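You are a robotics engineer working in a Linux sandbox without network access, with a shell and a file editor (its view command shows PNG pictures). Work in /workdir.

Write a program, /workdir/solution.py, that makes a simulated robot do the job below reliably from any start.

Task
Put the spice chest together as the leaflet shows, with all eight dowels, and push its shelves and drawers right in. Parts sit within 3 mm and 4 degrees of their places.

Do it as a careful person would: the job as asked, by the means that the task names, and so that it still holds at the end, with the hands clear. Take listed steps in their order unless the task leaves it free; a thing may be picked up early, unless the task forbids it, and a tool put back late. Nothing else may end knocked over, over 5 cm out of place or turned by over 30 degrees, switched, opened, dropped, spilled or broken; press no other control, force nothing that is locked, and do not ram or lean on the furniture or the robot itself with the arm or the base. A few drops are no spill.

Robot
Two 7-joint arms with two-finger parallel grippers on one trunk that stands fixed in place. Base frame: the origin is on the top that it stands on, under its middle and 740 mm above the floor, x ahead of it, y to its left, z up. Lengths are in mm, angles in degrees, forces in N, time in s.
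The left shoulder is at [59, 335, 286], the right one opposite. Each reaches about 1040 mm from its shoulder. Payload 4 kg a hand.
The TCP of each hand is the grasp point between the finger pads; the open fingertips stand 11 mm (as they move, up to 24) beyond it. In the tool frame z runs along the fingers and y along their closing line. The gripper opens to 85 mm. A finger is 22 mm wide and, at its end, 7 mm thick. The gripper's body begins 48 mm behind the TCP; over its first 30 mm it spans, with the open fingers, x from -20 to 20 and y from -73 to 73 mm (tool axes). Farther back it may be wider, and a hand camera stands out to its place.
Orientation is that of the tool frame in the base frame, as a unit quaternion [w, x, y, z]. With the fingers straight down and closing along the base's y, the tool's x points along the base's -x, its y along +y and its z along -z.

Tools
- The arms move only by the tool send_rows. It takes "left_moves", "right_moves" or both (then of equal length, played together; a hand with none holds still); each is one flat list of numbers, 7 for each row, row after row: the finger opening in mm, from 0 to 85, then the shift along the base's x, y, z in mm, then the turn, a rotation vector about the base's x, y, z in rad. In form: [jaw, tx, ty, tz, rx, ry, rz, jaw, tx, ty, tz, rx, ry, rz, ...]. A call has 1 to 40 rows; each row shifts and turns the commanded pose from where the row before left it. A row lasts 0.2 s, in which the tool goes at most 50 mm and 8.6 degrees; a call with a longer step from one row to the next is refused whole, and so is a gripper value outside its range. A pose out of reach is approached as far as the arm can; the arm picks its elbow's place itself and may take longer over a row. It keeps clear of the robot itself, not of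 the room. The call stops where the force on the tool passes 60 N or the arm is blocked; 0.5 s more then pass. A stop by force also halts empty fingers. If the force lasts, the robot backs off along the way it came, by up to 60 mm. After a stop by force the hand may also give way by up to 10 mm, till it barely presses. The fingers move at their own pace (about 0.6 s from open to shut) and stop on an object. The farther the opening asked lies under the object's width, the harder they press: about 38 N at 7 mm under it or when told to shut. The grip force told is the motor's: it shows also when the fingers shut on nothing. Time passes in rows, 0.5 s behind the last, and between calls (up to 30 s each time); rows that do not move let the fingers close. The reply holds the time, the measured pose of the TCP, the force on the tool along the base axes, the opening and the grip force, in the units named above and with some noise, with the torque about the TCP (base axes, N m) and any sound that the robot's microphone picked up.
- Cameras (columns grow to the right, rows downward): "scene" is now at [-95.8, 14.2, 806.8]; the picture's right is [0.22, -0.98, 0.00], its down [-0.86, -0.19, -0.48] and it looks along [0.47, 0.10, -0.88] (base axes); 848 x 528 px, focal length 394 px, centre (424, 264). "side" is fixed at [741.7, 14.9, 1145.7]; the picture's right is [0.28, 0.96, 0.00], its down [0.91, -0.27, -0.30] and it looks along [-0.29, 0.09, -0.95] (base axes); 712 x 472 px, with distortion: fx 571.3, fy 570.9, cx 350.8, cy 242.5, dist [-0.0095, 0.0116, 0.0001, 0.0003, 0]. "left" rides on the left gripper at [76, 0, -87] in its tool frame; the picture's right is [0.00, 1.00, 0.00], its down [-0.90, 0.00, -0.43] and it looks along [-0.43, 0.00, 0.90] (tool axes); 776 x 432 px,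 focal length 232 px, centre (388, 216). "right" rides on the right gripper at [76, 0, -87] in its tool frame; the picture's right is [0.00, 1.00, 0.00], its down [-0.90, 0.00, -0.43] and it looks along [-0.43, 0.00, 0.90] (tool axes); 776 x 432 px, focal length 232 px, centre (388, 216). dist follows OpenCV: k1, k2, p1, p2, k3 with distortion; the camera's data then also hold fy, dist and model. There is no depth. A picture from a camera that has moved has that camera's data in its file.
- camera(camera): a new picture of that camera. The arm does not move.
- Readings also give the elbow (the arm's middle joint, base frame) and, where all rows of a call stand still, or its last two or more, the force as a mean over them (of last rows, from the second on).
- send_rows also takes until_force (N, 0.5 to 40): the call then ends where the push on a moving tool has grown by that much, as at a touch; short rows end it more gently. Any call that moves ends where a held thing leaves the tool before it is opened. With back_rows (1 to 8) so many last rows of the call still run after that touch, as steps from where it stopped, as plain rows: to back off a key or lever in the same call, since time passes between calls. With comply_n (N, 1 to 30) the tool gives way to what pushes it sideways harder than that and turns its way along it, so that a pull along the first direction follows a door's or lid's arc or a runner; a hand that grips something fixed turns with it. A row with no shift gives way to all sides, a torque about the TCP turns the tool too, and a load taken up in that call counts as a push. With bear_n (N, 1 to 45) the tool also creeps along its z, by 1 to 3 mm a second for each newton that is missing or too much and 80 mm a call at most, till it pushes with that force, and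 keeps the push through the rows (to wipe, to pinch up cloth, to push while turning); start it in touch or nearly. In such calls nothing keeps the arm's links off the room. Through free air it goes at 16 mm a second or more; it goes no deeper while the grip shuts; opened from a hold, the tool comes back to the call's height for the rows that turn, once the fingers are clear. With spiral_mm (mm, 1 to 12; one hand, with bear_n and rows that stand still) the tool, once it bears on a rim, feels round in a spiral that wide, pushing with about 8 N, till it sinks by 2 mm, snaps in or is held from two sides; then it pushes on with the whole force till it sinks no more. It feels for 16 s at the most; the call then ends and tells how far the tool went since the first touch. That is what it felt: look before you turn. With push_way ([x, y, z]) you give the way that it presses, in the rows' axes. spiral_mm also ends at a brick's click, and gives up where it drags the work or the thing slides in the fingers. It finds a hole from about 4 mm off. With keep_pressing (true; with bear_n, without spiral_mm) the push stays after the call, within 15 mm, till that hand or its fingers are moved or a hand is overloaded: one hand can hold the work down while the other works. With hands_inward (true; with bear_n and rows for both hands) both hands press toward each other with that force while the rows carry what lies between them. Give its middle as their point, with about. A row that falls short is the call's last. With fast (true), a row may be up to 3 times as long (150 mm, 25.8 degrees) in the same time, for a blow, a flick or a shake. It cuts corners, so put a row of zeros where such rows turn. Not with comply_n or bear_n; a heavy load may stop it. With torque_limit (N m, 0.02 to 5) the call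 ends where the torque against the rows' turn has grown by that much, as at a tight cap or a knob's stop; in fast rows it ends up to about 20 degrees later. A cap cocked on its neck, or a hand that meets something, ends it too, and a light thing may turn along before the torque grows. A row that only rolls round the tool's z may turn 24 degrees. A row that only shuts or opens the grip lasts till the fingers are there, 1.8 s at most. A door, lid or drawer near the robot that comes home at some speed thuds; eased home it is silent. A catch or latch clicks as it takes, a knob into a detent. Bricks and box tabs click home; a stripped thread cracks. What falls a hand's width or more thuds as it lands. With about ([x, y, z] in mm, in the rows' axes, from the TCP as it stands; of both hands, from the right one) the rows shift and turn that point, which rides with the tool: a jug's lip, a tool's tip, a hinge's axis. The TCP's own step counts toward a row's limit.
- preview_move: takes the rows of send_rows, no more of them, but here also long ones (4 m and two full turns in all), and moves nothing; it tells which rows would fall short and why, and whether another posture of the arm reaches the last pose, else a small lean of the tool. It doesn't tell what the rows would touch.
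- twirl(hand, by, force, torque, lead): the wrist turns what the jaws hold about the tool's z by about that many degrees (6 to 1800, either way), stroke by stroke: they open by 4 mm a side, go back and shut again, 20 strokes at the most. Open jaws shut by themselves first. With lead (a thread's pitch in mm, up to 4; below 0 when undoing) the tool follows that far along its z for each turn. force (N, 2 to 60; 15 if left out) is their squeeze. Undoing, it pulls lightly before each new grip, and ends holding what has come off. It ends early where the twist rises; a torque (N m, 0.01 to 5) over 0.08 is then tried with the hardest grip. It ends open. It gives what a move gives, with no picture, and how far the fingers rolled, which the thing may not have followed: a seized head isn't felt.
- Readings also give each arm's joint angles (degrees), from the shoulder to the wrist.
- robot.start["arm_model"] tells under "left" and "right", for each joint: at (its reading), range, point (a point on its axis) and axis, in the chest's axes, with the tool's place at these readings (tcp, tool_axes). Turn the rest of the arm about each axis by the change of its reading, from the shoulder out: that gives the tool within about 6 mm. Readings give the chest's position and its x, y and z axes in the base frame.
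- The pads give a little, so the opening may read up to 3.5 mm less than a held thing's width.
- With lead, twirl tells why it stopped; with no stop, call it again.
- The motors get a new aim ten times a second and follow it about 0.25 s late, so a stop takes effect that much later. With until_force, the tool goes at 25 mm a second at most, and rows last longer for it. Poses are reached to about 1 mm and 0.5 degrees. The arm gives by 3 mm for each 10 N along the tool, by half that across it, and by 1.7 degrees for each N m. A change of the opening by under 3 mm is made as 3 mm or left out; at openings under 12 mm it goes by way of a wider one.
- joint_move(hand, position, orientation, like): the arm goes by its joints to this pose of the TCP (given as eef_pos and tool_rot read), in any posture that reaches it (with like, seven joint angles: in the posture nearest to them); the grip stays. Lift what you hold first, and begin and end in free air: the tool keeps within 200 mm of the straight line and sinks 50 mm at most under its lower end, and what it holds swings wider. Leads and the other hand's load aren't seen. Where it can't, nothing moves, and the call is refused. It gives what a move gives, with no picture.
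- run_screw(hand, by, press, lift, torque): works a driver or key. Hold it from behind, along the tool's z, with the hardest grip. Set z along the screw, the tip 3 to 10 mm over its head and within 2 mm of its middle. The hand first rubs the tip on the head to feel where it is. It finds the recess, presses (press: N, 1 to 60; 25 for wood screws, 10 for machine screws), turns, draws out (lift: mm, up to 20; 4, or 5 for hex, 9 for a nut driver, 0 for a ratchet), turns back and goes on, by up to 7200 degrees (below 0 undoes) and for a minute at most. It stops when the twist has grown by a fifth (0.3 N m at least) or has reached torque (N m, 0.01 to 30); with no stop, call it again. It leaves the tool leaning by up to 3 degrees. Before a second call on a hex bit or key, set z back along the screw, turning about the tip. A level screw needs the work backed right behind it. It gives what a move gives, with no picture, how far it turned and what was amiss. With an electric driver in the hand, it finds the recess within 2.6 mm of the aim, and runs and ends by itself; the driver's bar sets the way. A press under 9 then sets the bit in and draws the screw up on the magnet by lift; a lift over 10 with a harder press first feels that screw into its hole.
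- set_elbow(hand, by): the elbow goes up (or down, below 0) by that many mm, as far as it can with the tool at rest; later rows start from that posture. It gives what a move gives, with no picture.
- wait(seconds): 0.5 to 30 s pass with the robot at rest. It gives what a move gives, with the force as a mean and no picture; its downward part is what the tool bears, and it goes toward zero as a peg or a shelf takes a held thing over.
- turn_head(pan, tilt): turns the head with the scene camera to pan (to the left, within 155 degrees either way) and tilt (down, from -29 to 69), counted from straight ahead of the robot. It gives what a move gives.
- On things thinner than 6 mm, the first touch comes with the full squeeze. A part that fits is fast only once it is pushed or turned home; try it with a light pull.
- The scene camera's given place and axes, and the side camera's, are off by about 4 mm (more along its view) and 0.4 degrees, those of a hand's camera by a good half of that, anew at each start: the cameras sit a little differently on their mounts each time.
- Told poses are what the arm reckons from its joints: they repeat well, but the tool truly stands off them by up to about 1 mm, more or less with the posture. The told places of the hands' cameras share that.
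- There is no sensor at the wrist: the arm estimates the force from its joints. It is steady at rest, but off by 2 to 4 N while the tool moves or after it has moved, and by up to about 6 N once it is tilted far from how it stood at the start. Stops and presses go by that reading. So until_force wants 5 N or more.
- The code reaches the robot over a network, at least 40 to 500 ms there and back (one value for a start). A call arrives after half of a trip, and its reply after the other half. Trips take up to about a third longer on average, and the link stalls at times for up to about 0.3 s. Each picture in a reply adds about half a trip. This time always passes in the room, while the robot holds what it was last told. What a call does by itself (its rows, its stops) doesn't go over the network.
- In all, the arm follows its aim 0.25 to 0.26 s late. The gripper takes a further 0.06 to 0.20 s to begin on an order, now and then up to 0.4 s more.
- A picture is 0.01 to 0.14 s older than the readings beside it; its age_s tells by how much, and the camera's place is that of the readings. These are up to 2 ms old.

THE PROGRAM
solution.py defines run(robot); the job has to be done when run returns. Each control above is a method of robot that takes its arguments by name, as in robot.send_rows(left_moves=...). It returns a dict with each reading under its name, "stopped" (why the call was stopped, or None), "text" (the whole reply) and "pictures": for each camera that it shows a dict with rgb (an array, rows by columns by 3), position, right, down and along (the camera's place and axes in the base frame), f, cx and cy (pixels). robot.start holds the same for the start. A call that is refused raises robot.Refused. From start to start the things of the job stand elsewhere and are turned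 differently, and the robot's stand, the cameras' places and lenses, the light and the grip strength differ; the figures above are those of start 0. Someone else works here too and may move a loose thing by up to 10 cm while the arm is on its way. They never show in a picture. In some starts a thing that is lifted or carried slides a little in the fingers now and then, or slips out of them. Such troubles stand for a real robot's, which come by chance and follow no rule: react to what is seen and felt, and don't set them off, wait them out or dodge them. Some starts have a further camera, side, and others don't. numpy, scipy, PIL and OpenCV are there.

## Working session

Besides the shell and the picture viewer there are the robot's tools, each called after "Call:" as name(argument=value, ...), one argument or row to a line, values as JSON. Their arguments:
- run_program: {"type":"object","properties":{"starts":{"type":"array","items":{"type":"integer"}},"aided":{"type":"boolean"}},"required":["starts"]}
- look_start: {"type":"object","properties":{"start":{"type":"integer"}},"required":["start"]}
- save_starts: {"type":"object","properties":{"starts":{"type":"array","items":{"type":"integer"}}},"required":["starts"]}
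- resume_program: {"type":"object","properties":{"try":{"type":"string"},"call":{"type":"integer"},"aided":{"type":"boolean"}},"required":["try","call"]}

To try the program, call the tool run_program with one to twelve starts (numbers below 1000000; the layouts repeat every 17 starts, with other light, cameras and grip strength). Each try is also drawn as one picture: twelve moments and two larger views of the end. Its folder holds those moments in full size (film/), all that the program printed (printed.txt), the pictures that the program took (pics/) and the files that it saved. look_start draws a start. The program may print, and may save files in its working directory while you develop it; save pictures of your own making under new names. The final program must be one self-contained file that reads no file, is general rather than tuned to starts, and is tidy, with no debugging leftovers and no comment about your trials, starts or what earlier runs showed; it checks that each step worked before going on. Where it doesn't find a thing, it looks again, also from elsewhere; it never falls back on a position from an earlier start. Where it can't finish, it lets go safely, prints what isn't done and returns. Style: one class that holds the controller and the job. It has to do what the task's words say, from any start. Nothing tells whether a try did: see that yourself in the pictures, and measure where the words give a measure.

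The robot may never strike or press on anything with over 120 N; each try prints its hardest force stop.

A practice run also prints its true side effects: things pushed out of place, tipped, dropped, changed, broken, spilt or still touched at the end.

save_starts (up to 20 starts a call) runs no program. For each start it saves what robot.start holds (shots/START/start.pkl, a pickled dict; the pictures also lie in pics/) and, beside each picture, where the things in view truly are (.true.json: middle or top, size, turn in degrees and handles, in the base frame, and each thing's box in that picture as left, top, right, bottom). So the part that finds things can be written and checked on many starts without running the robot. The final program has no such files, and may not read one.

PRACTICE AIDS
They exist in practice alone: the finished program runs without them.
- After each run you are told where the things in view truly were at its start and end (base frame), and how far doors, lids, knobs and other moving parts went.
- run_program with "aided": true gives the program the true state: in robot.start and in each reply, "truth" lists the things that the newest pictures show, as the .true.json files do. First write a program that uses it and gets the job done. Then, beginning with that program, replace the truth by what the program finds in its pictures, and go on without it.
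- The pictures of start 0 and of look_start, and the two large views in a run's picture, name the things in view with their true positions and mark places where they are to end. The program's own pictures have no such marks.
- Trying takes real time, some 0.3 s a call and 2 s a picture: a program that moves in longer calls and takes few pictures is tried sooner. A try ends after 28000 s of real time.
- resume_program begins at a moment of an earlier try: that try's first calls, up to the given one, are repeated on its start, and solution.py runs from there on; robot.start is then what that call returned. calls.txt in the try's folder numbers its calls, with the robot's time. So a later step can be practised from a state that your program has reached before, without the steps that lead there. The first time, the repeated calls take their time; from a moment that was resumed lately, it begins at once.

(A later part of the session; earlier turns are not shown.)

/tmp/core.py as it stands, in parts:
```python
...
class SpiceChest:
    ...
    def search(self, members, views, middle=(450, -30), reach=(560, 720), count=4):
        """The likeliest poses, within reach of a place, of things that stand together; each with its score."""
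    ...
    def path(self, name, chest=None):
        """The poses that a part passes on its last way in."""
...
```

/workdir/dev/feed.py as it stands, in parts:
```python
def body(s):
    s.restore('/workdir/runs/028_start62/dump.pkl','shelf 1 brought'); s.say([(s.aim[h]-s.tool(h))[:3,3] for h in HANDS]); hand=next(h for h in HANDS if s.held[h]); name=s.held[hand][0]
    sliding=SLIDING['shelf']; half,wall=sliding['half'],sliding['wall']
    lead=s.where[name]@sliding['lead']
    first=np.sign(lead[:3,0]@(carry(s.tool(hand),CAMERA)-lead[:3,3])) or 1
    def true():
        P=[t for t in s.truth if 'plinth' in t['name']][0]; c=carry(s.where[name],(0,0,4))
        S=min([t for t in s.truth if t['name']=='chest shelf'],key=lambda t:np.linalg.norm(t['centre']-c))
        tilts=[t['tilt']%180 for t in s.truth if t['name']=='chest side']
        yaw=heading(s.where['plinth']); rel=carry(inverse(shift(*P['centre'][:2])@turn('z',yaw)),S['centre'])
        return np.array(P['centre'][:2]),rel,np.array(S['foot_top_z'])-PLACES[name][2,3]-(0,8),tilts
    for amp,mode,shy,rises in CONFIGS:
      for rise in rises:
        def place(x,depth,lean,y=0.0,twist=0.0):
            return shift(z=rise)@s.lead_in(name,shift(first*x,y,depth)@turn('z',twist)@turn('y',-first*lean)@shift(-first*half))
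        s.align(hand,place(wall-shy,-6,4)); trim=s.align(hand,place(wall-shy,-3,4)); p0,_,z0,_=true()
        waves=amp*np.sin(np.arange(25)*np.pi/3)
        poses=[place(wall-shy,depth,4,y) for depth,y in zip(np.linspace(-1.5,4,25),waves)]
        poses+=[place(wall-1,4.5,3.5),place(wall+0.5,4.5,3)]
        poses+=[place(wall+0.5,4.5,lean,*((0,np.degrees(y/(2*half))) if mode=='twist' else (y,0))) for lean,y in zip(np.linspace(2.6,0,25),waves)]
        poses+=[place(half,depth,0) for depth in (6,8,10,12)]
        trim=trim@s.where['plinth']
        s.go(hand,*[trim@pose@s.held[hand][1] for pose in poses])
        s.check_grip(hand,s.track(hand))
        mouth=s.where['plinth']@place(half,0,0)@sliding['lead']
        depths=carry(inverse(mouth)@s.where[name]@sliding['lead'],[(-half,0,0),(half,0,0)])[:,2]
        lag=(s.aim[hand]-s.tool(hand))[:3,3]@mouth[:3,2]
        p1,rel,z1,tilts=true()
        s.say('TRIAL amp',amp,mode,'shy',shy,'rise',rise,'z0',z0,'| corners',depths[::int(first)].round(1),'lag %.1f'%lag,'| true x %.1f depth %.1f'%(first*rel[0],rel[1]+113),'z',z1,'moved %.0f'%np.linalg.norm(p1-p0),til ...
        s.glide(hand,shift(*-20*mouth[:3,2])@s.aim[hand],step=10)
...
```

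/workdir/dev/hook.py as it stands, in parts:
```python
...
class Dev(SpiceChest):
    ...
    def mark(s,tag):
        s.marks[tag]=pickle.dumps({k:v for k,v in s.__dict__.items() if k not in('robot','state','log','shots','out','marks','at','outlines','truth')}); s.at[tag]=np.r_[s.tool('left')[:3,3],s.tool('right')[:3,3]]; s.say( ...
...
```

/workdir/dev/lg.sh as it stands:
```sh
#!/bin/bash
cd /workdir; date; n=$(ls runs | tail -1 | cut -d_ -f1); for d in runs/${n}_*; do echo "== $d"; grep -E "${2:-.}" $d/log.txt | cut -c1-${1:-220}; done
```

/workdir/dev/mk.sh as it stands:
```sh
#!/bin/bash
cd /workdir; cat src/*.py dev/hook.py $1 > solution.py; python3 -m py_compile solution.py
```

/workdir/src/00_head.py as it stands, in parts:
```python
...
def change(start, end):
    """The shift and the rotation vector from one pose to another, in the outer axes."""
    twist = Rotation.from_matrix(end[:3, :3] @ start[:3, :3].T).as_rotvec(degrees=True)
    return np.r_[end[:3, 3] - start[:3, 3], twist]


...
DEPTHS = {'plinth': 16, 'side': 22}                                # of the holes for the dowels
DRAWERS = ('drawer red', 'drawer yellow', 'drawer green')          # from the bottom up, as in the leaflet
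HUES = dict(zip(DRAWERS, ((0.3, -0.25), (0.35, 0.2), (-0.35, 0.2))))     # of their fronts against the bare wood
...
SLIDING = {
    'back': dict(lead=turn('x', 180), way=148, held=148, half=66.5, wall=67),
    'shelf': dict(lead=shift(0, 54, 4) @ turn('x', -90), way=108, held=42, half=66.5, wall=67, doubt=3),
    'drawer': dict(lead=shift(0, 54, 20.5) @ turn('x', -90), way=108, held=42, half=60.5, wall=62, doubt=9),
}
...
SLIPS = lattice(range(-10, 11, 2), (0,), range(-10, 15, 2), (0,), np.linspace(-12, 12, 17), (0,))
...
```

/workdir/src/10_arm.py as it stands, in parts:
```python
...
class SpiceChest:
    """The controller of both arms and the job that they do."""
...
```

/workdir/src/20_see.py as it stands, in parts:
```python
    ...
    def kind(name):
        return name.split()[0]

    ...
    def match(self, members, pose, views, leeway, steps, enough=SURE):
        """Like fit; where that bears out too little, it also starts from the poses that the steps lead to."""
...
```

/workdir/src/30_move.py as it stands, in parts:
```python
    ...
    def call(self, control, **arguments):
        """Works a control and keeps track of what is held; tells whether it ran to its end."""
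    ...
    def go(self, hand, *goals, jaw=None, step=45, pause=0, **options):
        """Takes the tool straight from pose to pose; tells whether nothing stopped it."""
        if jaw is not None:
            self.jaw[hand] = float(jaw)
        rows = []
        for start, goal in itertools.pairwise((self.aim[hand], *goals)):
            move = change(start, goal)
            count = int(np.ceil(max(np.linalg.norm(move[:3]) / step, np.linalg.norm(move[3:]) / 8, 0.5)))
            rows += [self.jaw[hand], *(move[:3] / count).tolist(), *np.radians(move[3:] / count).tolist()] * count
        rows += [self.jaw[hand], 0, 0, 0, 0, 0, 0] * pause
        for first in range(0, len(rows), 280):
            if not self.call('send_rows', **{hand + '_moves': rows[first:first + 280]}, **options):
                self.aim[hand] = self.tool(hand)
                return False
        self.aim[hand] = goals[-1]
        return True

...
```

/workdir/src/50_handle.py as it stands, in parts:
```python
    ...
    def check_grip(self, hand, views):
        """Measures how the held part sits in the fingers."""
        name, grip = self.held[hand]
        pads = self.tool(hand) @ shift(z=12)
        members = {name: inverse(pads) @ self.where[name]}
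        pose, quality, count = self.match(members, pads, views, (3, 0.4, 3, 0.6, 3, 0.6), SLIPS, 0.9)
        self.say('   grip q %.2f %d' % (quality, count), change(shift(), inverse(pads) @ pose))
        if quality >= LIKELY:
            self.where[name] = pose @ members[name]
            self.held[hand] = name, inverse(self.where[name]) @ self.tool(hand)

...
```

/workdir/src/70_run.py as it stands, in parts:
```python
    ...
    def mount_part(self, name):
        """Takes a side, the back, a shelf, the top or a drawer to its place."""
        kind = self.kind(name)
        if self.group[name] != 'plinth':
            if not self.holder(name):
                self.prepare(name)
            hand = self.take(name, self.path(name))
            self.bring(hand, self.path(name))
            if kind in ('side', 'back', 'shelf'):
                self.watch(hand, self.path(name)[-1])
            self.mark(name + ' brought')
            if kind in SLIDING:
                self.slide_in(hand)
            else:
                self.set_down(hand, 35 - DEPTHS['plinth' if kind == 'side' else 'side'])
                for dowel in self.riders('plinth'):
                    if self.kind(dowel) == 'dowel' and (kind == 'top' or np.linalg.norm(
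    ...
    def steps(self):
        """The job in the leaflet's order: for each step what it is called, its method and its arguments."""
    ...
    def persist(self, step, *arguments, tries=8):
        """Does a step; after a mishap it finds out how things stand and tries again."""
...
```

```bash
cd /workdir; f=$(ls -d runs/*_start62 | tail -1); cut -c1-260 $f/log.txt; awk -F@ '$1>=600 && $1<=640' runs/030_start62/log.txt | cut -c1-200
```

```text
2@3 start [ 0.    0.3   0.3  -0.09 -0.02 -0.03] ['clock: 3.4', "right joints allow a turn about the tool's z of: [0.0, -360.0]"]
3@9 small steps [ 0.5  -1.    0.3  -0.01 -0.04  0.11] ['clock: 9.1', "right joints allow a turn about the tool's z of: [0.0, -360.0]"]
4@10 back [ 0.1  -0.6   0.4  -0.01 -0.04  0.11] ['clock: 9.9', "right joints allow a turn about the tool's z of: [0.0, -360.0]"]
5@16 small steps [-0.5  -1.4   0.3  -0.01 -0.04  0.11] ['clock: 15.5', "right joints allow a turn about the tool's z of: [0.0, -360.0]"]
6@16 back [ 0.4  -1.5  -0.1  -0.01 -0.04  0.11] ['clock: 16.3', "right joints allow a turn about the tool's z of: [0.0, -360.0]"]
7@22 tiny steps [ 0.2  -2.5  -0.2  -0.01 -0.04  0.11] ['clock: 21.9', "right joints allow a turn about the tool's z of: [0.0, -360.0]"]
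8@23 back [-0.1  -2.6  -0.1  -0.01 -0.04  0.11] ['clock: 22.8', "right joints allow a turn about the tool's z of: [0.0, -360.0]"]
9@28 tiny steps [-0.1  -3.5  -0.1  -0.01 -0.04  0.11] ['clock: 28.4', "right joints allow a turn about the tool's z of: [0.0, -360.0]"]
10@29 back [ 0.3  -3.8   0.   -0.01 -0.04  0.11] ['clock: 29.2', "right joints allow a turn about the tool's z of: [0.0, -360.0]"]
11@35 small turns [-0.2  -3.5  -0.2   0.   -0.1   0.12] ['clock: 34.8', "right joints allow a turn about the tool's z of: [0.0, -360.0]"]
12@36 back [-0.2  -3.6   0.2  -0.16 -0.24  0.09] ['clock: 35.6', "right joints allow a turn about the tool's z of: [10.0, -360.0]"]
13@41 small turns [ 0.2  -3.5   0.1  -0.15 -0.33  0.08] ['clock: 41.2', "right joints allow a turn about the tool's z of: [0.0, -360.0]"]
14@42 back [ 0.   -3.5  -0.1  -0.04 -0.03  0.22] ['clock: 42.0', "right joints allow a turn about the tool's z of: [10.0, -360.0]"]
16@53 waves [ 0.2  -4.5  -0.3  -0.04 -0.03  0.22] ['clock: 53.0', "right joints allow a turn about the tool's z of: [0.0, -360.0]"]
17@54 back [-0.2  -4.   -0.3  -0.04 -0.03  0.22] ['clock: 53.8', "right joints allow a turn about the tool's z of: [10.0, -360.0]"]
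19@65 waves [-0.3  -4.7  -0.3  -0.04 -0.03  0.22] ['clock: 64.8', "right joints allow a turn about the tool's z of: [0.0, -360.0]"]
20@66 back [ 0.1  -4.5  -0.2  -0.04 -0.03  0.22] ['clock: 65.6', "right joints allow a turn about the tool's z of: [10.0, -360.0]"]
601@817    HELD off shelf 1 [-0.2  1.9  0.5] yaw 0 tilt 2
602@817    sight plinth right 0.74 239 [-0.59 -0.57  0.41  0.47]
603@817    register scene 0.92 479 [ 0.64  0.13 -0.24 -0.01  0.02 -0.01]
603@817    register watcher 0.92 283 [ 0.67 -0.61 -0.66  0.03  0.02 -0.06]
603@817    grip q 0.95 185 [-0.   -0.08 -1.8   0.05 -0.14 -0.06]
610@833    HELD off shelf 1 [1.4 1.3 2.4] yaw -1 tilt 1
611@833    sight plinth right 0.77 281 [2.01 2.51 1.   2.14]
612@833    register scene 0.84 471 [-0.12 -0.7  -0.18  0.03  0.03  0.07]
612@833    register watcher 0.76 243 [-0.93 -0.9   0.72  0.   -0.    0.08]
612@833    grip q 0.88 161 [ 0.77  0.09 -0.02  0.25  0.85  0.13]
612@833 TRIAL amp 3.0 lift shy 2 rise -0.5 z0 [-3.  0.] | corners [10.   2.1] lag 20.2 | true x -3.8 depth 5.8 z [-2.  2.] moved 4 [0, 179]
614@835    HELD off shelf 1 [-0.4  1.4  2. ] yaw 0 tilt 2
615@835    sight plinth right 0.75 292 [0.43 1.46 0.27 0.01]
616@835    register scene 0.90 474 [-1.36  0.78  0.84 -0.   -0.01  0.1 ]
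616@835    register watcher 0.92 254 [ 0.41  1.47 -0.42 -0.    0.02  0.13]
616@835    grip q 0.93 177 [-1.17 -0.02  0.88 -0.26  0.18 -0.13]
621@839    HELD off shelf 1 [0.9 1.3 1.1] yaw 0 tilt 2
622@839    sight plinth right 0.76 249 [-0.31 -0.3   0.36  0.32]
623@839    register scene 0.91 475 [0.21 0.07 0.38 0.   0.01 0.02]
623@839    register watcher 0.92 255 [ 0.34 -0.22 -0.24  0.02  0.01 -0.01]
623@839    grip q 0.91 188 [-0.47  0.25 -0.73  0.    0.25 -0.12]
630@855    HELD off shelf 1 [0.7 0.9 1.6] yaw 1 tilt 1
631@855    sight plinth right 0.72 220 [ 0.3  -0.13  0.67 -0.03]
632@855    register scene 0.90 469 [ 0.65 -0.25 -1.26  0.   -0.03  0.01]
632@855    register watcher 0.93 222 [-0.56 -0.37  0.52 -0.03 -0.01 -0.04]
632@855    grip q 0.92 152 [ 0.89  0.22  0.44  0.33 -0.47 -0.25]
632@855 TRIAL amp 3.0 lift shy 2 rise 1.5 z0 [-2.  3.] | corners [10. 12.] lag 19.5 | true x 0.5 depth 11.0 z [0. 3.] moved 0 [0, 0]
634@857    HELD off shelf 1 [0.2 1.6 1.8] yaw 0 tilt 2
635@857    sight plinth right 0.77 227 [-0.27  0.73  0.14  0.4 ]
636@857    register scene 0.90 476 [-0.14  0.3   0.2  -0.02 -0.02 -0.08]
636@857    register watcher 0.94 255 [ 0.23  0.84 -0.1  -0.02  0.01 -0.12]
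636@857    grip q 0.91 181 [-0.29  0.25  1.05  0.    0.24 -0.35]
```

```bash
cd /workdir; python3 - <<'E'
import glob,re,numpy as np
np.set_printoptions(precision=2,suppress=True,linewidth=200)
for f in sorted(glob.glob('runs/028_*/log.txt')):
    cur=None; D={}; H={}
    for l in open(f):
        if m:=re.search(r' take (.*) (left|right) cost',l): cur=m[1]
        if (m:=re.search(r'grip q ([\d.]+) \d+ \[(.*)\]',l)): D.setdefault(cur,[]).append(np.array(m[2].split(),float))
        if (m:=re.search(r'HELD off .* \[(.*)\] yaw .* tilt (\d+)',l)): H.setdefault(cur,[]).append((float(m[1].split()[1]),min(int(m[2]),180-int(m[2]))))
    for k,v in D.items():
        if k.startswith(('shelf','drawer','back')):
            c=np.cumsum(v,0)[:,[1,3,5]]; print(f[14:16],k.ljust(13),c[0],c[1],c[-1],len(v),H[k][:3])
E
cat src/20_see.py | sed -n '/def fit/,$p'
```

```text
57 back          [ 0.18  0.01 -0.07] [ 0.52 -0.1  -0.01] [ 0.38 -0.15 -0.1 ] 3 [(-0.5, 0), (-0.6, 4), (-1.2, 0)]
57 shelf 0       [-0.19  0.13  0.29] [-0.52  0.12  0.5 ] [-0.67  0.4   1.08] 3 [(0.5, 0), (0.2, 1), (0.9, 1)]
57 shelf 1       [-0.05  0.14  0.18] [-0.09  0.09  0.36] [-0.1   0.25  0.27] 3 [(0.4, 0), (0.8, 0), (0.2, 0)]
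57 drawer yellow [ 0.41 -0.04 -0.31] [ 0.5  -0.09 -0.27] [ 0.56 -0.17 -0.14] 3 [(-306.0, 0)]
57 drawer green  [ 0.08 -0.23 -0.32] [ 0.08 -0.54 -0.17] [ 0.15 -0.41 -0.24] 3 [(306.9, 0)]
57 drawer red    [-0.06 -0.16 -0.1 ] [ 0.15 -0.01 -0.03] [0.49 0.01 0.03] 4 [(0.2, 0), (0.3, 1)]
62 back          [-0.11 -0.15 -0.25] [-0.15 -0.1  -0.2 ] [-0.24 -0.03 -0.11] 3 [(0.1, 0), (0.1, 4), (-0.5, 0)]
62 shelf 0       [-0.11  0.32 -0.18] [-0.31  0.22  0.05] [-0.43  0.41  0.13] 3 [(0.4, 0), (0.3, 0), (0.2, 0)]
62 shelf 1       [-0.1   0.72  0.09] [-0.27  0.92  0.07] [-0.48  1.08 -0.27] 3 [(0.2, 0), (0.3, 1), (1.0, 1)]
62 drawer yellow [ 0.23  0.1  -0.05] [ 0.55 -0.09 -0.12] [ 0.55 -0.09 -0.12] 2 [(-51.9, 0)]
63 drawer green  [0.21 0.08 0.13] [0.05 0.03 0.07] [ 0.29 -0.12 -0.16] 4 [(-0.4, 0), (-1.1, 1)]
63 back          [ 0.15 -0.47 -0.1 ] [ 0.15 -0.33 -0.07] [ 0.38 -0.5  -0.02] 3 [(0.3, 1), (-0.5, 4), (-0.6, 0)]
63 shelf 0       [ 0.12 -0.07 -0.14] [ 0.07  0.04 -0.14] [ 0.34 -0.14 -0.06] 3 [(-0.2, 1), (-0.6, 0), (0.1, 1)]
63 shelf 1       [ 0.05  0.02 -0.03] [-0.05  0.15 -0.02] [-0.07 -0.09  0.4 ] 3 [(-0.5, 0), (-0.4, 1), (0.0, 1)]
63 drawer yellow [ 0.74 -0.07 -0.11] [ 0.99 -0.15 -0.12] [ 1.23 -0.26 -0.34] 3 [(0.7, 1)]
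63 drawer red    [ 0.69  0.07 -0.22] [ 1.07 -0.25 -0.31] [ 1.37 -0.15 -0.17] 3 [(0.2, 0)]
64 back          [0.07 0.15 0.24] [-0.19  0.32  0.25] [-0.38  0.43  0.32] 3 [(0.5, 0), (-0.2, 4), (0.7, 1)]
64 shelf 0       [ 0.01  0.11 -0.04] [ 0.12  0.   -0.11] [ 0.11 -0.05 -0.48] 3 [(-0.6, 0), (0.3, 0), (-0.8, 0)]
64 shelf 1       [ 0.19  0.01 -0.12] [ 0.72  0.07 -0.2 ] [ 1.   -0.23 -0.67] 3 [(-0.2, 0), (-0.1, 1), (-0.5, 0)]
64 drawer yellow [ 0.19  0.01 -0.19] [ 0.18  0.45 -0.25] [-0.08  0.78  0.25] 4 [(662.1, 0), (335.1, 0)]
64 drawer green  [0.07 0.1  0.21] [-0.25  1.    0.09] [-1.33  0.78  0.2 ] 4 [(-248.9, 0), (339.3, 0)]
64 drawer red    [-0.   -0.19 -0.04] [ 0.09  0.   -0.19] [-0.47 -0.1  -0.03] 4 [(0.5, 0), (0.2, 1)]
66 back          [0.1  0.21 0.27] [0.06 0.16 0.28] [-0.1   0.36  0.24] 3 [(-0.8, 0), (0.1, 4), (-0.4, 0)]
66 shelf 0       [-0.29  0.33  0.35] [-0.53  0.85  0.67] [-0.26  0.92  1.13] 3 [(0.1, 0), (-0.1, 1), (0.9, 0)]
66 shelf 1       [ 0.04 -0.11  0.38] [ 0.02 -0.18  0.21] [ 0.23 -0.23  0.38] 3 [(0.6, 0), (0.0, 0), (0.2, 0)]
66 drawer yellow [ 0.27 -0.17  0.16] [ 0.3  -0.38 -0.14] [ 0.23 -0.32 -0.15] 3 [(0.5, 0)]
66 drawer green  [-0.24 -0.47 -0.09] [-0.42 -0.47 -0.09] [-0.16 -0.37 -0.27] 3 [(1.2, 0)]
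66 drawer red    [ 0.06 -0.37 -0.32] [ 0.36 -0.55 -0.45] [ 0.66 -0.61 -0.4 ] 3 [(0.4, 0)]
67 back          [-0.16  0.21  0.48] [-0.45 -0.1   0.48] [-0.52  0.    0.44] 3 [(0.5, 0), (1.0, 4), (0.7, 1)]
67 shelf 0       [-0.16  0.24  0.1 ] [-0.08  0.41  0.53] [-0.58  0.77  0.71] 15 [(-0.4, 0), (1.2, 0), (-0.0, 0)]
67 shelf 1       [-0.14  0.22  0.13] [-0.16  0.29  0.07] [-0.09  0.32  0.4 ] 3 [(0.0, 0), (0.6, 0), (0.5, 0)]
67 drawer yellow [ 0.72 -0.16 -0.21] [ 0.76 -0.11 -0.33] [ 0.92 -0.22 -0.34] 3 [(1.9, 1)]
67 drawer red    [-0.09  0.18 -0.01] [-0.36  0.27 -0.31] [-0.23  0.3  -0.04] 4 [(-0.8, 0), (-0.3, 1)]
67 drawer green  [ 0.17 -0.08  0.06] [ 0.1  -0.03  0.04] [-0.21  0.03  0.06] 4 [(-1.8, 1), (0.8, 1)]
    def fit(self, members, pose, views, leeway=(9, 9, 0, 0, 0, 5), spans=(6, 3, 2), mount=None):
        """Lays things that move as one onto the pictures' edges.

        members gives their poses in a common frame and pose the guess for that frame, which may be off by
        leeway along and about its own axes. With mount, the camera's seat is fitted too, within that leeway.
        Returns the pose, the share of its edges that the pictures bear out, and how many were in sight.
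        """
        local, source = self.model(members), views[0]['source']
        seat = self.mount[source].copy()
        prior = np.r_[leeway, np.zeros(6) if mount is None else mount, 0.3]
        free, values = np.flatnonzero(prior), np.zeros(13)

        def misses(values):
            points = carry(pose @ nudge(values), local[:, :3])
            seats = None if mount is None else seat + values[6:12]
            return np.concatenate([
                ((self.project(view, points[seen['index']], seats) - seen['pixels']) * seen['across']).sum(1)
                - values[12] * seen['sign'] for view, seen in found])

        for span in spans:
            found = self.trace(members, local, pose @ nudge(values), views, span)
            if not found:
                return pose, 0.0, 0
            weight = np.concatenate([local[seen['index'], 12] for _, seen in found])
            trust = np.concatenate([seen['trust'] for _, seen in found])
            miss = misses(values)
            slopes = np.transpose([(misses(values + 0.02 * np.eye(13)[k]) - miss) / 0.02 for k in free])
            step = np.zeros(len(free))
            for scale in np.geomspace(span / 2, span / 6, 5):
                heed = weight * trust / (1 + ((miss + slopes @ step) / scale) ** 2) ** 2 / (span / 3) ** 2
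                normal = slopes.T @ (slopes * heed[:, None]) + np.diag(prior[free] ** -2.0)
                step = -np.linalg.solve(normal, slopes.T @ (heed * miss) + values[free] / prior[free] ** 2)
            values[free] += step
            if mount is not None:
                self.mount[source] = seat + values[6:12]
        agree = np.minimum(2 * trust, 1) * (np.abs(miss + slopes @ step) < 0.9)
        return pose @ nudge(values), float(agree @ weight / weight.sum()), len(weight)
```

```bash
cd /workdir; cat dev/ed.py; python3 - <<'E'
import sys; sys.path.insert(0,'dev')
def sub(p,a,b):
    t=open(p).read(); assert t.count(a)==1,(p,a,t.count(a)); open(p,'w').write(t.replace(a,b))
sub('src/30_move.py','''        rows = []
        for start, goal in itertools.pairwise((self.aim[hand], *goals)):
            move = change(start, goal)
            count = int(np.ceil(max(np.linalg.norm(move[:3]) / step, np.linalg.norm(move[3:]) / 8, 0.5)))
            rows += [self.jaw[hand], *(move[:3] / count).tolist(), *np.radians(move[3:] / count).tolist()] * count
        rows += [self.jaw[hand], 0, 0, 0, 0, 0, 0] * pause
        for first in range(0, len(rows), 280):
            if not self.call('send_rows', **{hand + '_moves': rows[first:first + 280]}, **options):
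''','''        moves = [np.zeros(6)]
        for start, goal in itertools.pairwise((self.aim[hand], *goals, *goals[-1:] * pause)):
            move = change(start, goal)
            count = int(np.ceil(max(np.linalg.norm(move[:3]) / step, np.linalg.norm(move[3:]) / 8, 0.5)))
            moves += [move / count] * count
        # Rows are read to 0.1 mm; rounding their sums keeps the errors of many short rows from adding up.
        sums = np.cumsum(moves, axis=0)
        rows = np.diff(np.c_[sums[:, :3].round(1), np.radians(sums[:, 3:]).round(4)], axis=0)
        rows = np.insert(rows, 0, self.jaw[hand], axis=1)
        for first in range(0, len(rows), 40):
            if not self.call('send_rows', **{hand + '_moves': rows[first:first + 40].ravel().tolist()}, **options):
''')
sub('src/50_handle.py','''        pose, quality, count = self.match(members, pads, views, (3, 0.4, 3, 0.6, 3, 0.6), SLIPS, 0.9)
''','''        leeway = (3, 0, 3, 0, 3, 0) if self.kind(name) in PANELS else (3, 0.4, 3, 0.3, 3, 0.3)
        pose, quality, count = self.match(members, pads, views, leeway, SLIPS, 0.9)
''')
sub('src/70_run.py',"if kind in ('side', 'back', 'shelf'):","if kind in PANELS:")
sub('src/00_head.py',"DRAWERS = (","PANELS = ('side', 'back', 'shelf')\nDRAWERS = (")
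E
python3 - <<'E'
t=open('/workdir/dev/feed.py').read()
a=t.index("    sliding=SLIDING"); b=t.index("R=(0.5")
new='''real=SpiceChest.slide_in
def trials(s,hand):
    name=s.held[hand][0]
    if s.kind(name)!='shelf': return real(s,hand)
'''+t[a:b]+'''    return real(s,hand)
Dev.slide_in=trials
R=(0.5,-0.5,1.5,-1.5,2.5)
CONFIGS=[(0.9,'twist',2.5,R),(1.8,'lift',2,R+(3.5,))]
def body(s):
    for k,(name,*step) in enumerate(s.steps()):
        s.done=k; s.persist(*step); s.done=k+1; s.mark(name)
        if name=='the shelf 1': break
'''
open('/workdir/dev/feed.py','w').write(new)
E
dev/mk.sh dev/feed.py; sed -n '/def match/,/^$/p' src/25_search.py
```

```text
def sub(f,a,b,c=1):
    t=open(f).read(); assert a in t,(f,a); open(f,'w').write(t.replace(a,b,c))
def between(f,a,b,new):
    t=open(f).read(); i=t.index(a); j=t.index(b,i) if b else len(t); open(f,'w').write(t[:i]+new+t[j:])
```

Call:
run_program(
  starts=[62,67],
  aided=true,
)

```text
start 62: the program ran to its end; ended at 1151 s after 870 calls; force stops 0; side effects: none; picture: runs/032_start62/film.png
truly, at the start (base frame, mm): chest plinth middle [494.0, -247.0, 13.0], turned 71.0 degrees; chest side middle [290.0, -370.0, 82.0], turned 109.0 degrees; chest side middle [267.0, -302.0, 82.0], turned -71.0 degrees; chest back middle [297.0, -545.0, 82.0], turned 102.0 degrees; chest shelf middle [414.0, -521.0, 62.0], turned 102.0 degrees; chest shelf middle [358.0, -533.0, 62.0], turned 102.0 degrees; fluted dowel middle [573.0, -512.0, 26.0], turned 93.0 degrees; fluted dowel middle [571.0, -476.0, 26.0], turned 93.0 degrees; fluted dowel middle [569.0, -440.0, 26.0], turned 93.0 degrees; fluted dowel middle [567.0, -404.0, 26.0], turned 93.0 degrees; fluted dowel middle [529.0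, -514.0, 26.0], turned 93.0 degrees; fluted dowel middle [527.0, -478.0, 26.0], turned 93.0 degrees; fluted dowel middle [525.0, -442.0, 26.0], turned 93.0 degrees; fluted dowel middle [523.0, -406.0, 26.0], turned 93.0 degrees; chest top middle [427.0, 157.0, 27.0], turned 98.0 degrees; spice drawer middle [591.0, 110.0, 21.0], turned 96.0 degrees
truly, at the end (base frame, mm): chest plinth middle [546.0, -38.0, 13.0], turned 13.0 degrees; chest side middle [478.0, -53.0, 100.0], turned 13.0 degrees; chest side middle [615.0, -21.0, 100.0], turned -167.0 degrees; chest back middle [535.0, 13.0, 100.0], turned -167.0 degrees; chest shelf middle [548.0, -43.0, 74.0], turned -167.0 degrees; chest shelf middle [547.0, -43.0, 126.0], turned 13.0 degrees; fluted dowel middle [486.0, -88.0, 28.0], turned 47.0 degrees; fluted dowel middle [472.0, -27.0, 28.0], turned 27.0 degrees; fluted dowel middle [623.0, -56.0, 28.0], turned 44.0 degrees; fluted dowel middle [567.0, -404.0, 26.0], turned 93.0 degrees; fluted dowel middle [608.0, 4.0, 28.0], turned 46.0 degrees; fluted dowel middle [527.0, -478.0, 26.0], turned 93.0 degrees; fluted dowel middle [525.0, -442.0, 26.0], turned 93.0 degrees; fluted dowel middle [523.0, -406.0, 26.0], turned 93.0 degrees; chest top middle [427.0, 157.0, 27.0], turned 98.0 degrees; spice drawer middle [591.0, 110.0, 21.0], turned 96.0 degrees

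start 67: the program ran to its end; ended at 972 s after 779 calls; force stops 0; side effects: none; picture: runs/032_start67/film.png
truly, at the start (base frame, mm): chest plinth middle [445.0, 107.0, 13.0], turned 140.0 degrees; chest side middle [246.0, 17.0, 82.0], turned 25.0 degrees; chest side middle [311.0, 48.0, 82.0], turned -155.0 degrees; chest back middle [174.0, -183.0, 82.0], turned 39.0 degrees; chest shelf middle [250.0, -276.0, 62.0], turned 39.0 degrees; chest shelf middle [213.0, -231.0, 62.0], turned 39.0 degrees; fluted dowel middle [373.0, -172.0, 26.0], turned 47.0 degrees; fluted dowel middle [397.0, -145.0, 26.0], turned 47.0 degrees; fluted dowel middle [422.0, -119.0, 26.0], turned 47.0 degrees; fluted dowel middle [446.0, -93.0, 26.0], turned 47.0 degrees; fluted dowel middle [341.0, -142.0, 26.0], turned 47.0 degrees; fluted dowel middle [365.0, -116.0, 26.0], turned 47.0 degrees; fluted dowel middle [389.0, -89.0, 26.0], turned 47.0 degrees; fluted dowel middle [414.0, -63.0, 26.0], turned 47.0 degrees; chest top middle [668.0, 407.0, 27.0], turned 47.0 degrees; spice drawer middle [808.0, 329.0, 21.0], turned 127.0 degrees
truly, at the end (base frame, mm): chest plinth middle [507.0, 60.0, 13.0], turned -10.0 degrees; chest side middle [439.0, 74.0, 100.0], turned -10.0 degrees; chest side middle [577.0, 50.0, 100.0], turned 170.0 degrees; chest back middle [516.0, 112.0, 100.0], turned 170.0 degrees; chest shelf middle [507.0, 56.0, 74.0], turned -10.0 degrees; chest shelf middle [506.0, 56.0, 126.0], turned -10.0 degrees; fluted dowel middle [340.0, -142.0, 26.0], turned 47.0 degrees; fluted dowel middle [365.0, -115.0, 26.0], turned 47.0 degrees; fluted dowel middle [414.0, -62.0, 26.0], turned 47.0 degrees; chest top middle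 [668.0, 407.0, 27.0], turned 47.0 degrees; spice drawer middle [808.0, 329.0, 21.0], turned 127.0 degrees; spice drawer middle [555.0, 240.0, 21.0], turned 60.0 degrees; spice drawer middle [712.0, 143.0, 21.0], turned 52.0 degrees; dowel block middle [393.0, -117.0, 10.0], turned 47.0 degrees; side rack middle [279.0, 33.0, 15.0], turned 25.0 degrees; spice chest leaflet middle [403.0, 485.0, 133.0], turned 35.0 degrees
```

```bash
cd /workdir; dev/lg.sh 200 'TRIAL|STOP|Error|MISHAP|   corners|brought'
```

```text
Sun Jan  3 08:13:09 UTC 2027
== runs/032_start62
237@381 MARK side left brought
314@428 MISHAP the side left does not go onto its dowels
319@441 MARK side left brought
358@491 MARK side right brought
399@539 MARK back brought
415@557    corners [11.73 11.61] lag -0.6 [  0.14  -0.31 -11.67   0.03  -0.04  -0.19] [-2.2 -2.5  1.1]
435@597 MARK shelf 0 brought
451@617 TRIAL amp 0.9 twist shy 2.5 rise 0.5 z0 [1. 2.] | corners [12.9 12.3] lag 0.7 | true x -1.1 depth 13.0 z [0. 2.] moved 0 [0, 0]
468@638 TRIAL amp 0.9 twist shy 2.5 rise -0.5 z0 [1. 1.] | corners [12.5 12.9] lag 0.3 | true x -1.4 depth 13.0 z [0. 1.] moved 0 [0, 0]
483@657 TRIAL amp 0.9 twist shy 2.5 rise 1.5 z0 [2. 3.] | corners [15.2 13.3] lag -0.1 | true x -3.0 depth 13.0 z [0. 3.] moved 0 [1, 179]
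497@674 TRIAL amp 0.9 twist shy 2.5 rise -1.5 z0 [-1.  0.] | corners [12.9 12.2] lag 0.3 | true x -2.3 depth 13.0 z [0. 0.] moved 0 [0, 0]
511@692 TRIAL amp 0.9 twist shy 2.5 rise 2.5 z0 [4. 5.] | corners [-2.   9.1] lag 3.0 | true x 2.8 depth 5.1 z [4. 4.] moved 5 [0, 177]
531@716 TRIAL amp 1.8 lift shy 2 rise 0.5 z0 [0. 1.] | corners [11.8 11.4] lag 0.9 | true x -1.5 depth 11.9 z [0. 2.] moved 0 [0, 0]
546@735 TRIAL amp 1.8 lift shy 2 rise -0.5 z0 [0. 1.] | corners [12.9 13.6] lag 0.9 | true x -0.7 depth 13.8 z [0. 1.] moved 0 [0, 0]
562@754 TRIAL amp 1.8 lift shy 2 rise 1.5 z0 [3. 3.] | corners [10.7 11.8] lag 0.3 | true x -0.8 depth 12.8 z [1. 4.] moved 0 [0, 178]
579@775 TRIAL amp 1.8 lift shy 2 rise -1.5 z0 [-2.  0.] | corners [12.7 12.7] lag 0.3 | true x -1.3 depth 13.8 z [0. 0.] moved 0 [0, 0]
597@797 TRIAL amp 1.8 lift shy 2 rise 2.5 z0 [3. 3.] | corners [-0.3 -1.4] lag 2.8 | true x -2.3 depth -0.5 z [3. 4.] moved 11 [0, 0]
612@816 TRIAL amp 1.8 lift shy 2 rise 3.5 z0 [4. 5.] | corners [-0.3 -1.2] lag 2.9 | true x -2.6 depth 0.5 z [6. 6.] moved 10 [0, 0]
630@837    corners [12.85 12.27] lag 0.4 [-4.09 11.89 -0.51 -0.02 -0.04 -0.25] [-2.2 -0.5 -1.3]
656@882 MARK shelf 1 brought
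671@901 TRIAL amp 0.9 twist shy 2.5 rise 0.5 z0 [0. 1.] | corners [11.6 12.7] lag -0.2 | true x -1.6 depth 12.3 z [0. 1.] moved 0 [0, 0]
686@920 TRIAL amp 0.9 twist shy 2.5 rise -0.5 z0 [0. 1.] | corners [14.2 14.2] lag -0.8 | true x -0.3 depth 14.8 z [0. 1.] moved 0 [0, 0]
702@940 TRIAL amp 0.9 twist shy 2.5 rise 1.5 z0 [2. 2.] | corners [14.  15.2] lag -0.2 | true x 0.0 depth 14.8 z [0. 2.] moved 0 [0, 0]
718@961 TRIAL amp 0.9 twist shy 2.5 rise -1.5 z0 [-2. -1.] | corners [13.9 13.3] lag 0.3 | true x -1.3 depth 13.5 z [-1.  0.] moved 0 [0, 0]
735@984 TRIAL amp 0.9 twist shy 2.5 rise 2.5 z0 [3. 4.] | corners [12.3 10.2] lag 0.1 | true x -2.9 depth 11.4 z [1. 3.] moved 2 [0, 179]
752@1005 TRIAL amp 1.8 lift shy 2 rise 0.5 z0 [1. 1.] | corners [12.9 13.2] lag -0.6 | true x -1.7 depth 12.8 z [0. 1.] moved 0 [0, 0]
769@1026 TRIAL amp 1.8 lift shy 2 rise -0.5 z0 [0. 1.] | corners [12.4 13.4] lag -0.2 | true x -0.7 depth 13.1 z [0. 1.] moved 0 [0, 0]
786@1047 TRIAL amp 1.8 lift shy 2 rise 1.5 z0 [2. 3.] | corners [13.4 14.6] lag -0.2 | true x -2.1 depth 13.8 z [0. 2.] moved 0 [0, 0]
802@1067 TRIAL amp 1.8 lift shy 2 rise -1.5 z0 [-2. -1.] | corners [13.  12.7] lag -0.8 | true x -1.1 depth 13.1 z [0. 0.] moved 0 [0, 0]
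818@1087 TRIAL amp 1.8 lift shy 2 rise 2.5 z0 [2. 3.] | corners [11.3 12.2] lag -0.6 | true x -1.5 depth 12.8 z [1. 3.] moved 0 [0, 179]
838@1111 TRIAL amp 1.8 lift shy 2 rise 3.5 z0 [4. 5.] | corners [10.6  9.6] lag -0.4 | true x -1.2 depth 11.1 z [2. 3.] moved 1 [1, 179]
857@1134    corners [12.16 13.07] lag -0.9 [-3.18 12.21 -0.75 -0.05 -0.25  0.39] [-1.7  0.2  1.8]
== runs/032_start67
222@324 MARK side left brought
262@366 MARK side right brought
300@413 MARK back brought
316@430    corners [12.15 11.9 ] lag 0.1 [  0.07   0.2  -12.03   0.02  -0.11   0.17] [ 0.1 -1.   0.1]
336@465 MARK shelf 0 brought
355@484 TRIAL amp 0.9 twist shy 2.5 rise 0.5 z0 [-1.  1.] | corners [12.6 11.2] lag 0.3 | true x -0.5 depth 13.2 z [-1.  0.] moved 0 [0, 0]
372@503 TRIAL amp 0.9 twist shy 2.5 rise -0.5 z0 [-2. -1.] | corners [12.1 12.1] lag 0.2 | true x -0.8 depth 13.2 z [-1.  0.] moved 0 [0, 0]
389@522 TRIAL amp 0.9 twist shy 2.5 rise 1.5 z0 [0. 1.] | corners [11.  11.3] lag 0.0 | true x -1.0 depth 12.0 z [0. 0.] moved 0 [0, 0]
409@543 TRIAL amp 0.9 twist shy 2.5 rise -1.5 z0 [-2. -2.] | corners [ 0.4 -1.5] lag 3.5 | true x -1.4 depth 1.0 z [-3. -1.] moved 9 [0, 0]
426@562 TRIAL amp 0.9 twist shy 2.5 rise 2.5 z0 [1. 2.] | corners [-0.6 -0.8] lag 2.7 | true x -1.2 depth 0.1 z [2. 4.] moved 11 [0, 0]
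440@578 TRIAL amp 1.8 lift shy 2 rise 0.5 z0 [0. 1.] | corners [12.1 12. ] lag 0.5 | true x -0.2 depth 12.4 z [-1.  0.] moved 0 [0, 0]
455@596 TRIAL amp 1.8 lift shy 2 rise -0.5 z0 [-1.  0.] | corners [12.2 11.1] lag 0.2 | true x -0.7 depth 12.4 z [-1.  0.] moved 0 [0, 0]
473@616 TRIAL amp 1.8 lift shy 2 rise 1.5 z0 [0. 2.] | corners [11.3 12.7] lag 0.1 | true x 0.2 depth 12.4 z [0. 1.] moved 0 [0, 0]
487@633 TRIAL amp 1.8 lift shy 2 rise -1.5 z0 [-2. -1.] | corners [11.9 11.4] lag -0.2 | true x -1.7 depth 13.3 z [-1.  0.] moved 0 [0, 0]
507@654 TRIAL amp 1.8 lift shy 2 rise 2.5 z0 [2. 3.] | corners [11.4 12.3] lag 0.2 | true x -1.0 depth 13.3 z [1. 2.] moved 0 [0, 0]
524@673 TRIAL amp 1.8 lift shy 2 rise 3.5 z0 [3. 3.] | corners [-1.7  6.7] lag 1.2 | true x 6.6 depth 6.6 z [2. 5.] moved 5 [1, 175]
540@691    corners [12.46 11.28] lag 0.0 [ 2.26 11.66 -0.23 -0.01 -0.03 -0.51] [ 2.1  1.5 -0.1]
567@732 MARK shelf 1 brought
582@748 TRIAL amp 0.9 twist shy 2.5 rise 0.5 z0 [-1.  0.] | corners [12.8 13.2] lag -0.6 | true x -0.9 depth 13.4 z [-1.  0.] moved 0 [0, 0]
599@767 TRIAL amp 0.9 twist shy 2.5 rise -0.5 z0 [-1. -1.] | corners [12.  12.7] lag 0.4 | true x -1.6 depth 12.2 z [-2.  0.] moved 0 [0, 0]
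613@784 TRIAL amp 0.9 twist shy 2.5 rise 1.5 z0 [0. 1.] | corners [12.4 12.4] lag -0.2 | true x -0.6 depth 13.4 z [1. 1.] moved 0 [0, 0]
628@802 TRIAL amp 0.9 twist shy 2.5 rise -1.5 z0 [-3. -2.] | corners [11.1  9. ] lag 0.4 | true x -3.1 depth 12.2 z [-3.  0.] moved 0 [0, 178]
645@823 TRIAL amp 0.9 twist shy 2.5 rise 2.5 z0 [1. 2.] | corners [11.9 11.5] lag 0.3 | true x -0.6 depth 11.4 z [1. 1.] moved 0 [0, 0]
664@844 TRIAL amp 1.8 lift shy 2 rise 0.5 z0 [-1. -1.] | corners [12.3 11.9] lag 0.1 | true x -0.8 depth 12.4 z [0. 0.] moved 0 [0, 0]
681@862 TRIAL amp 1.8 lift shy 2 rise -0.5 z0 [-1. -1.] | corners [11.9 12.9] lag -0.4 | true x -0.7 depth 12.4 z [-2.  0.] moved 0 [0, 0]
699@882 TRIAL amp 1.8 lift shy 2 rise 1.5 z0 [0. 1.] | corners [12.1 11.4] lag 0.1 | true x -0.8 depth 12.4 z [0. 1.] moved 0 [0, 0]
713@898 TRIAL amp 1.8 lift shy 2 rise -1.5 z0 [-3. -2.] | corners [12.5 13.1] lag -0.0 | true x -1.0 depth 13.4 z [-2.  0.] moved 0 [0, 0]
730@918 TRIAL amp 1.8 lift shy 2 rise 2.5 z0 [1. 3.] | corners [11.  12.4] lag -0.2 | true x -1.3 depth 12.2 z [1. 2.] moved 0 [1, 0]
747@936 TRIAL amp 1.8 lift shy 2 rise 3.5 z0 [2. 3.] | corners [10.   8.2] lag -0.6 | true x -1.2 depth 11.4 z [2. 3.] moved 1 [1, 179]
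766@958    corners [11.99 12.41] lag -0.2 [ 2.07 12.02  0.02  0.07 -0.03  0.18] [2.3 1.1 0.3]
```

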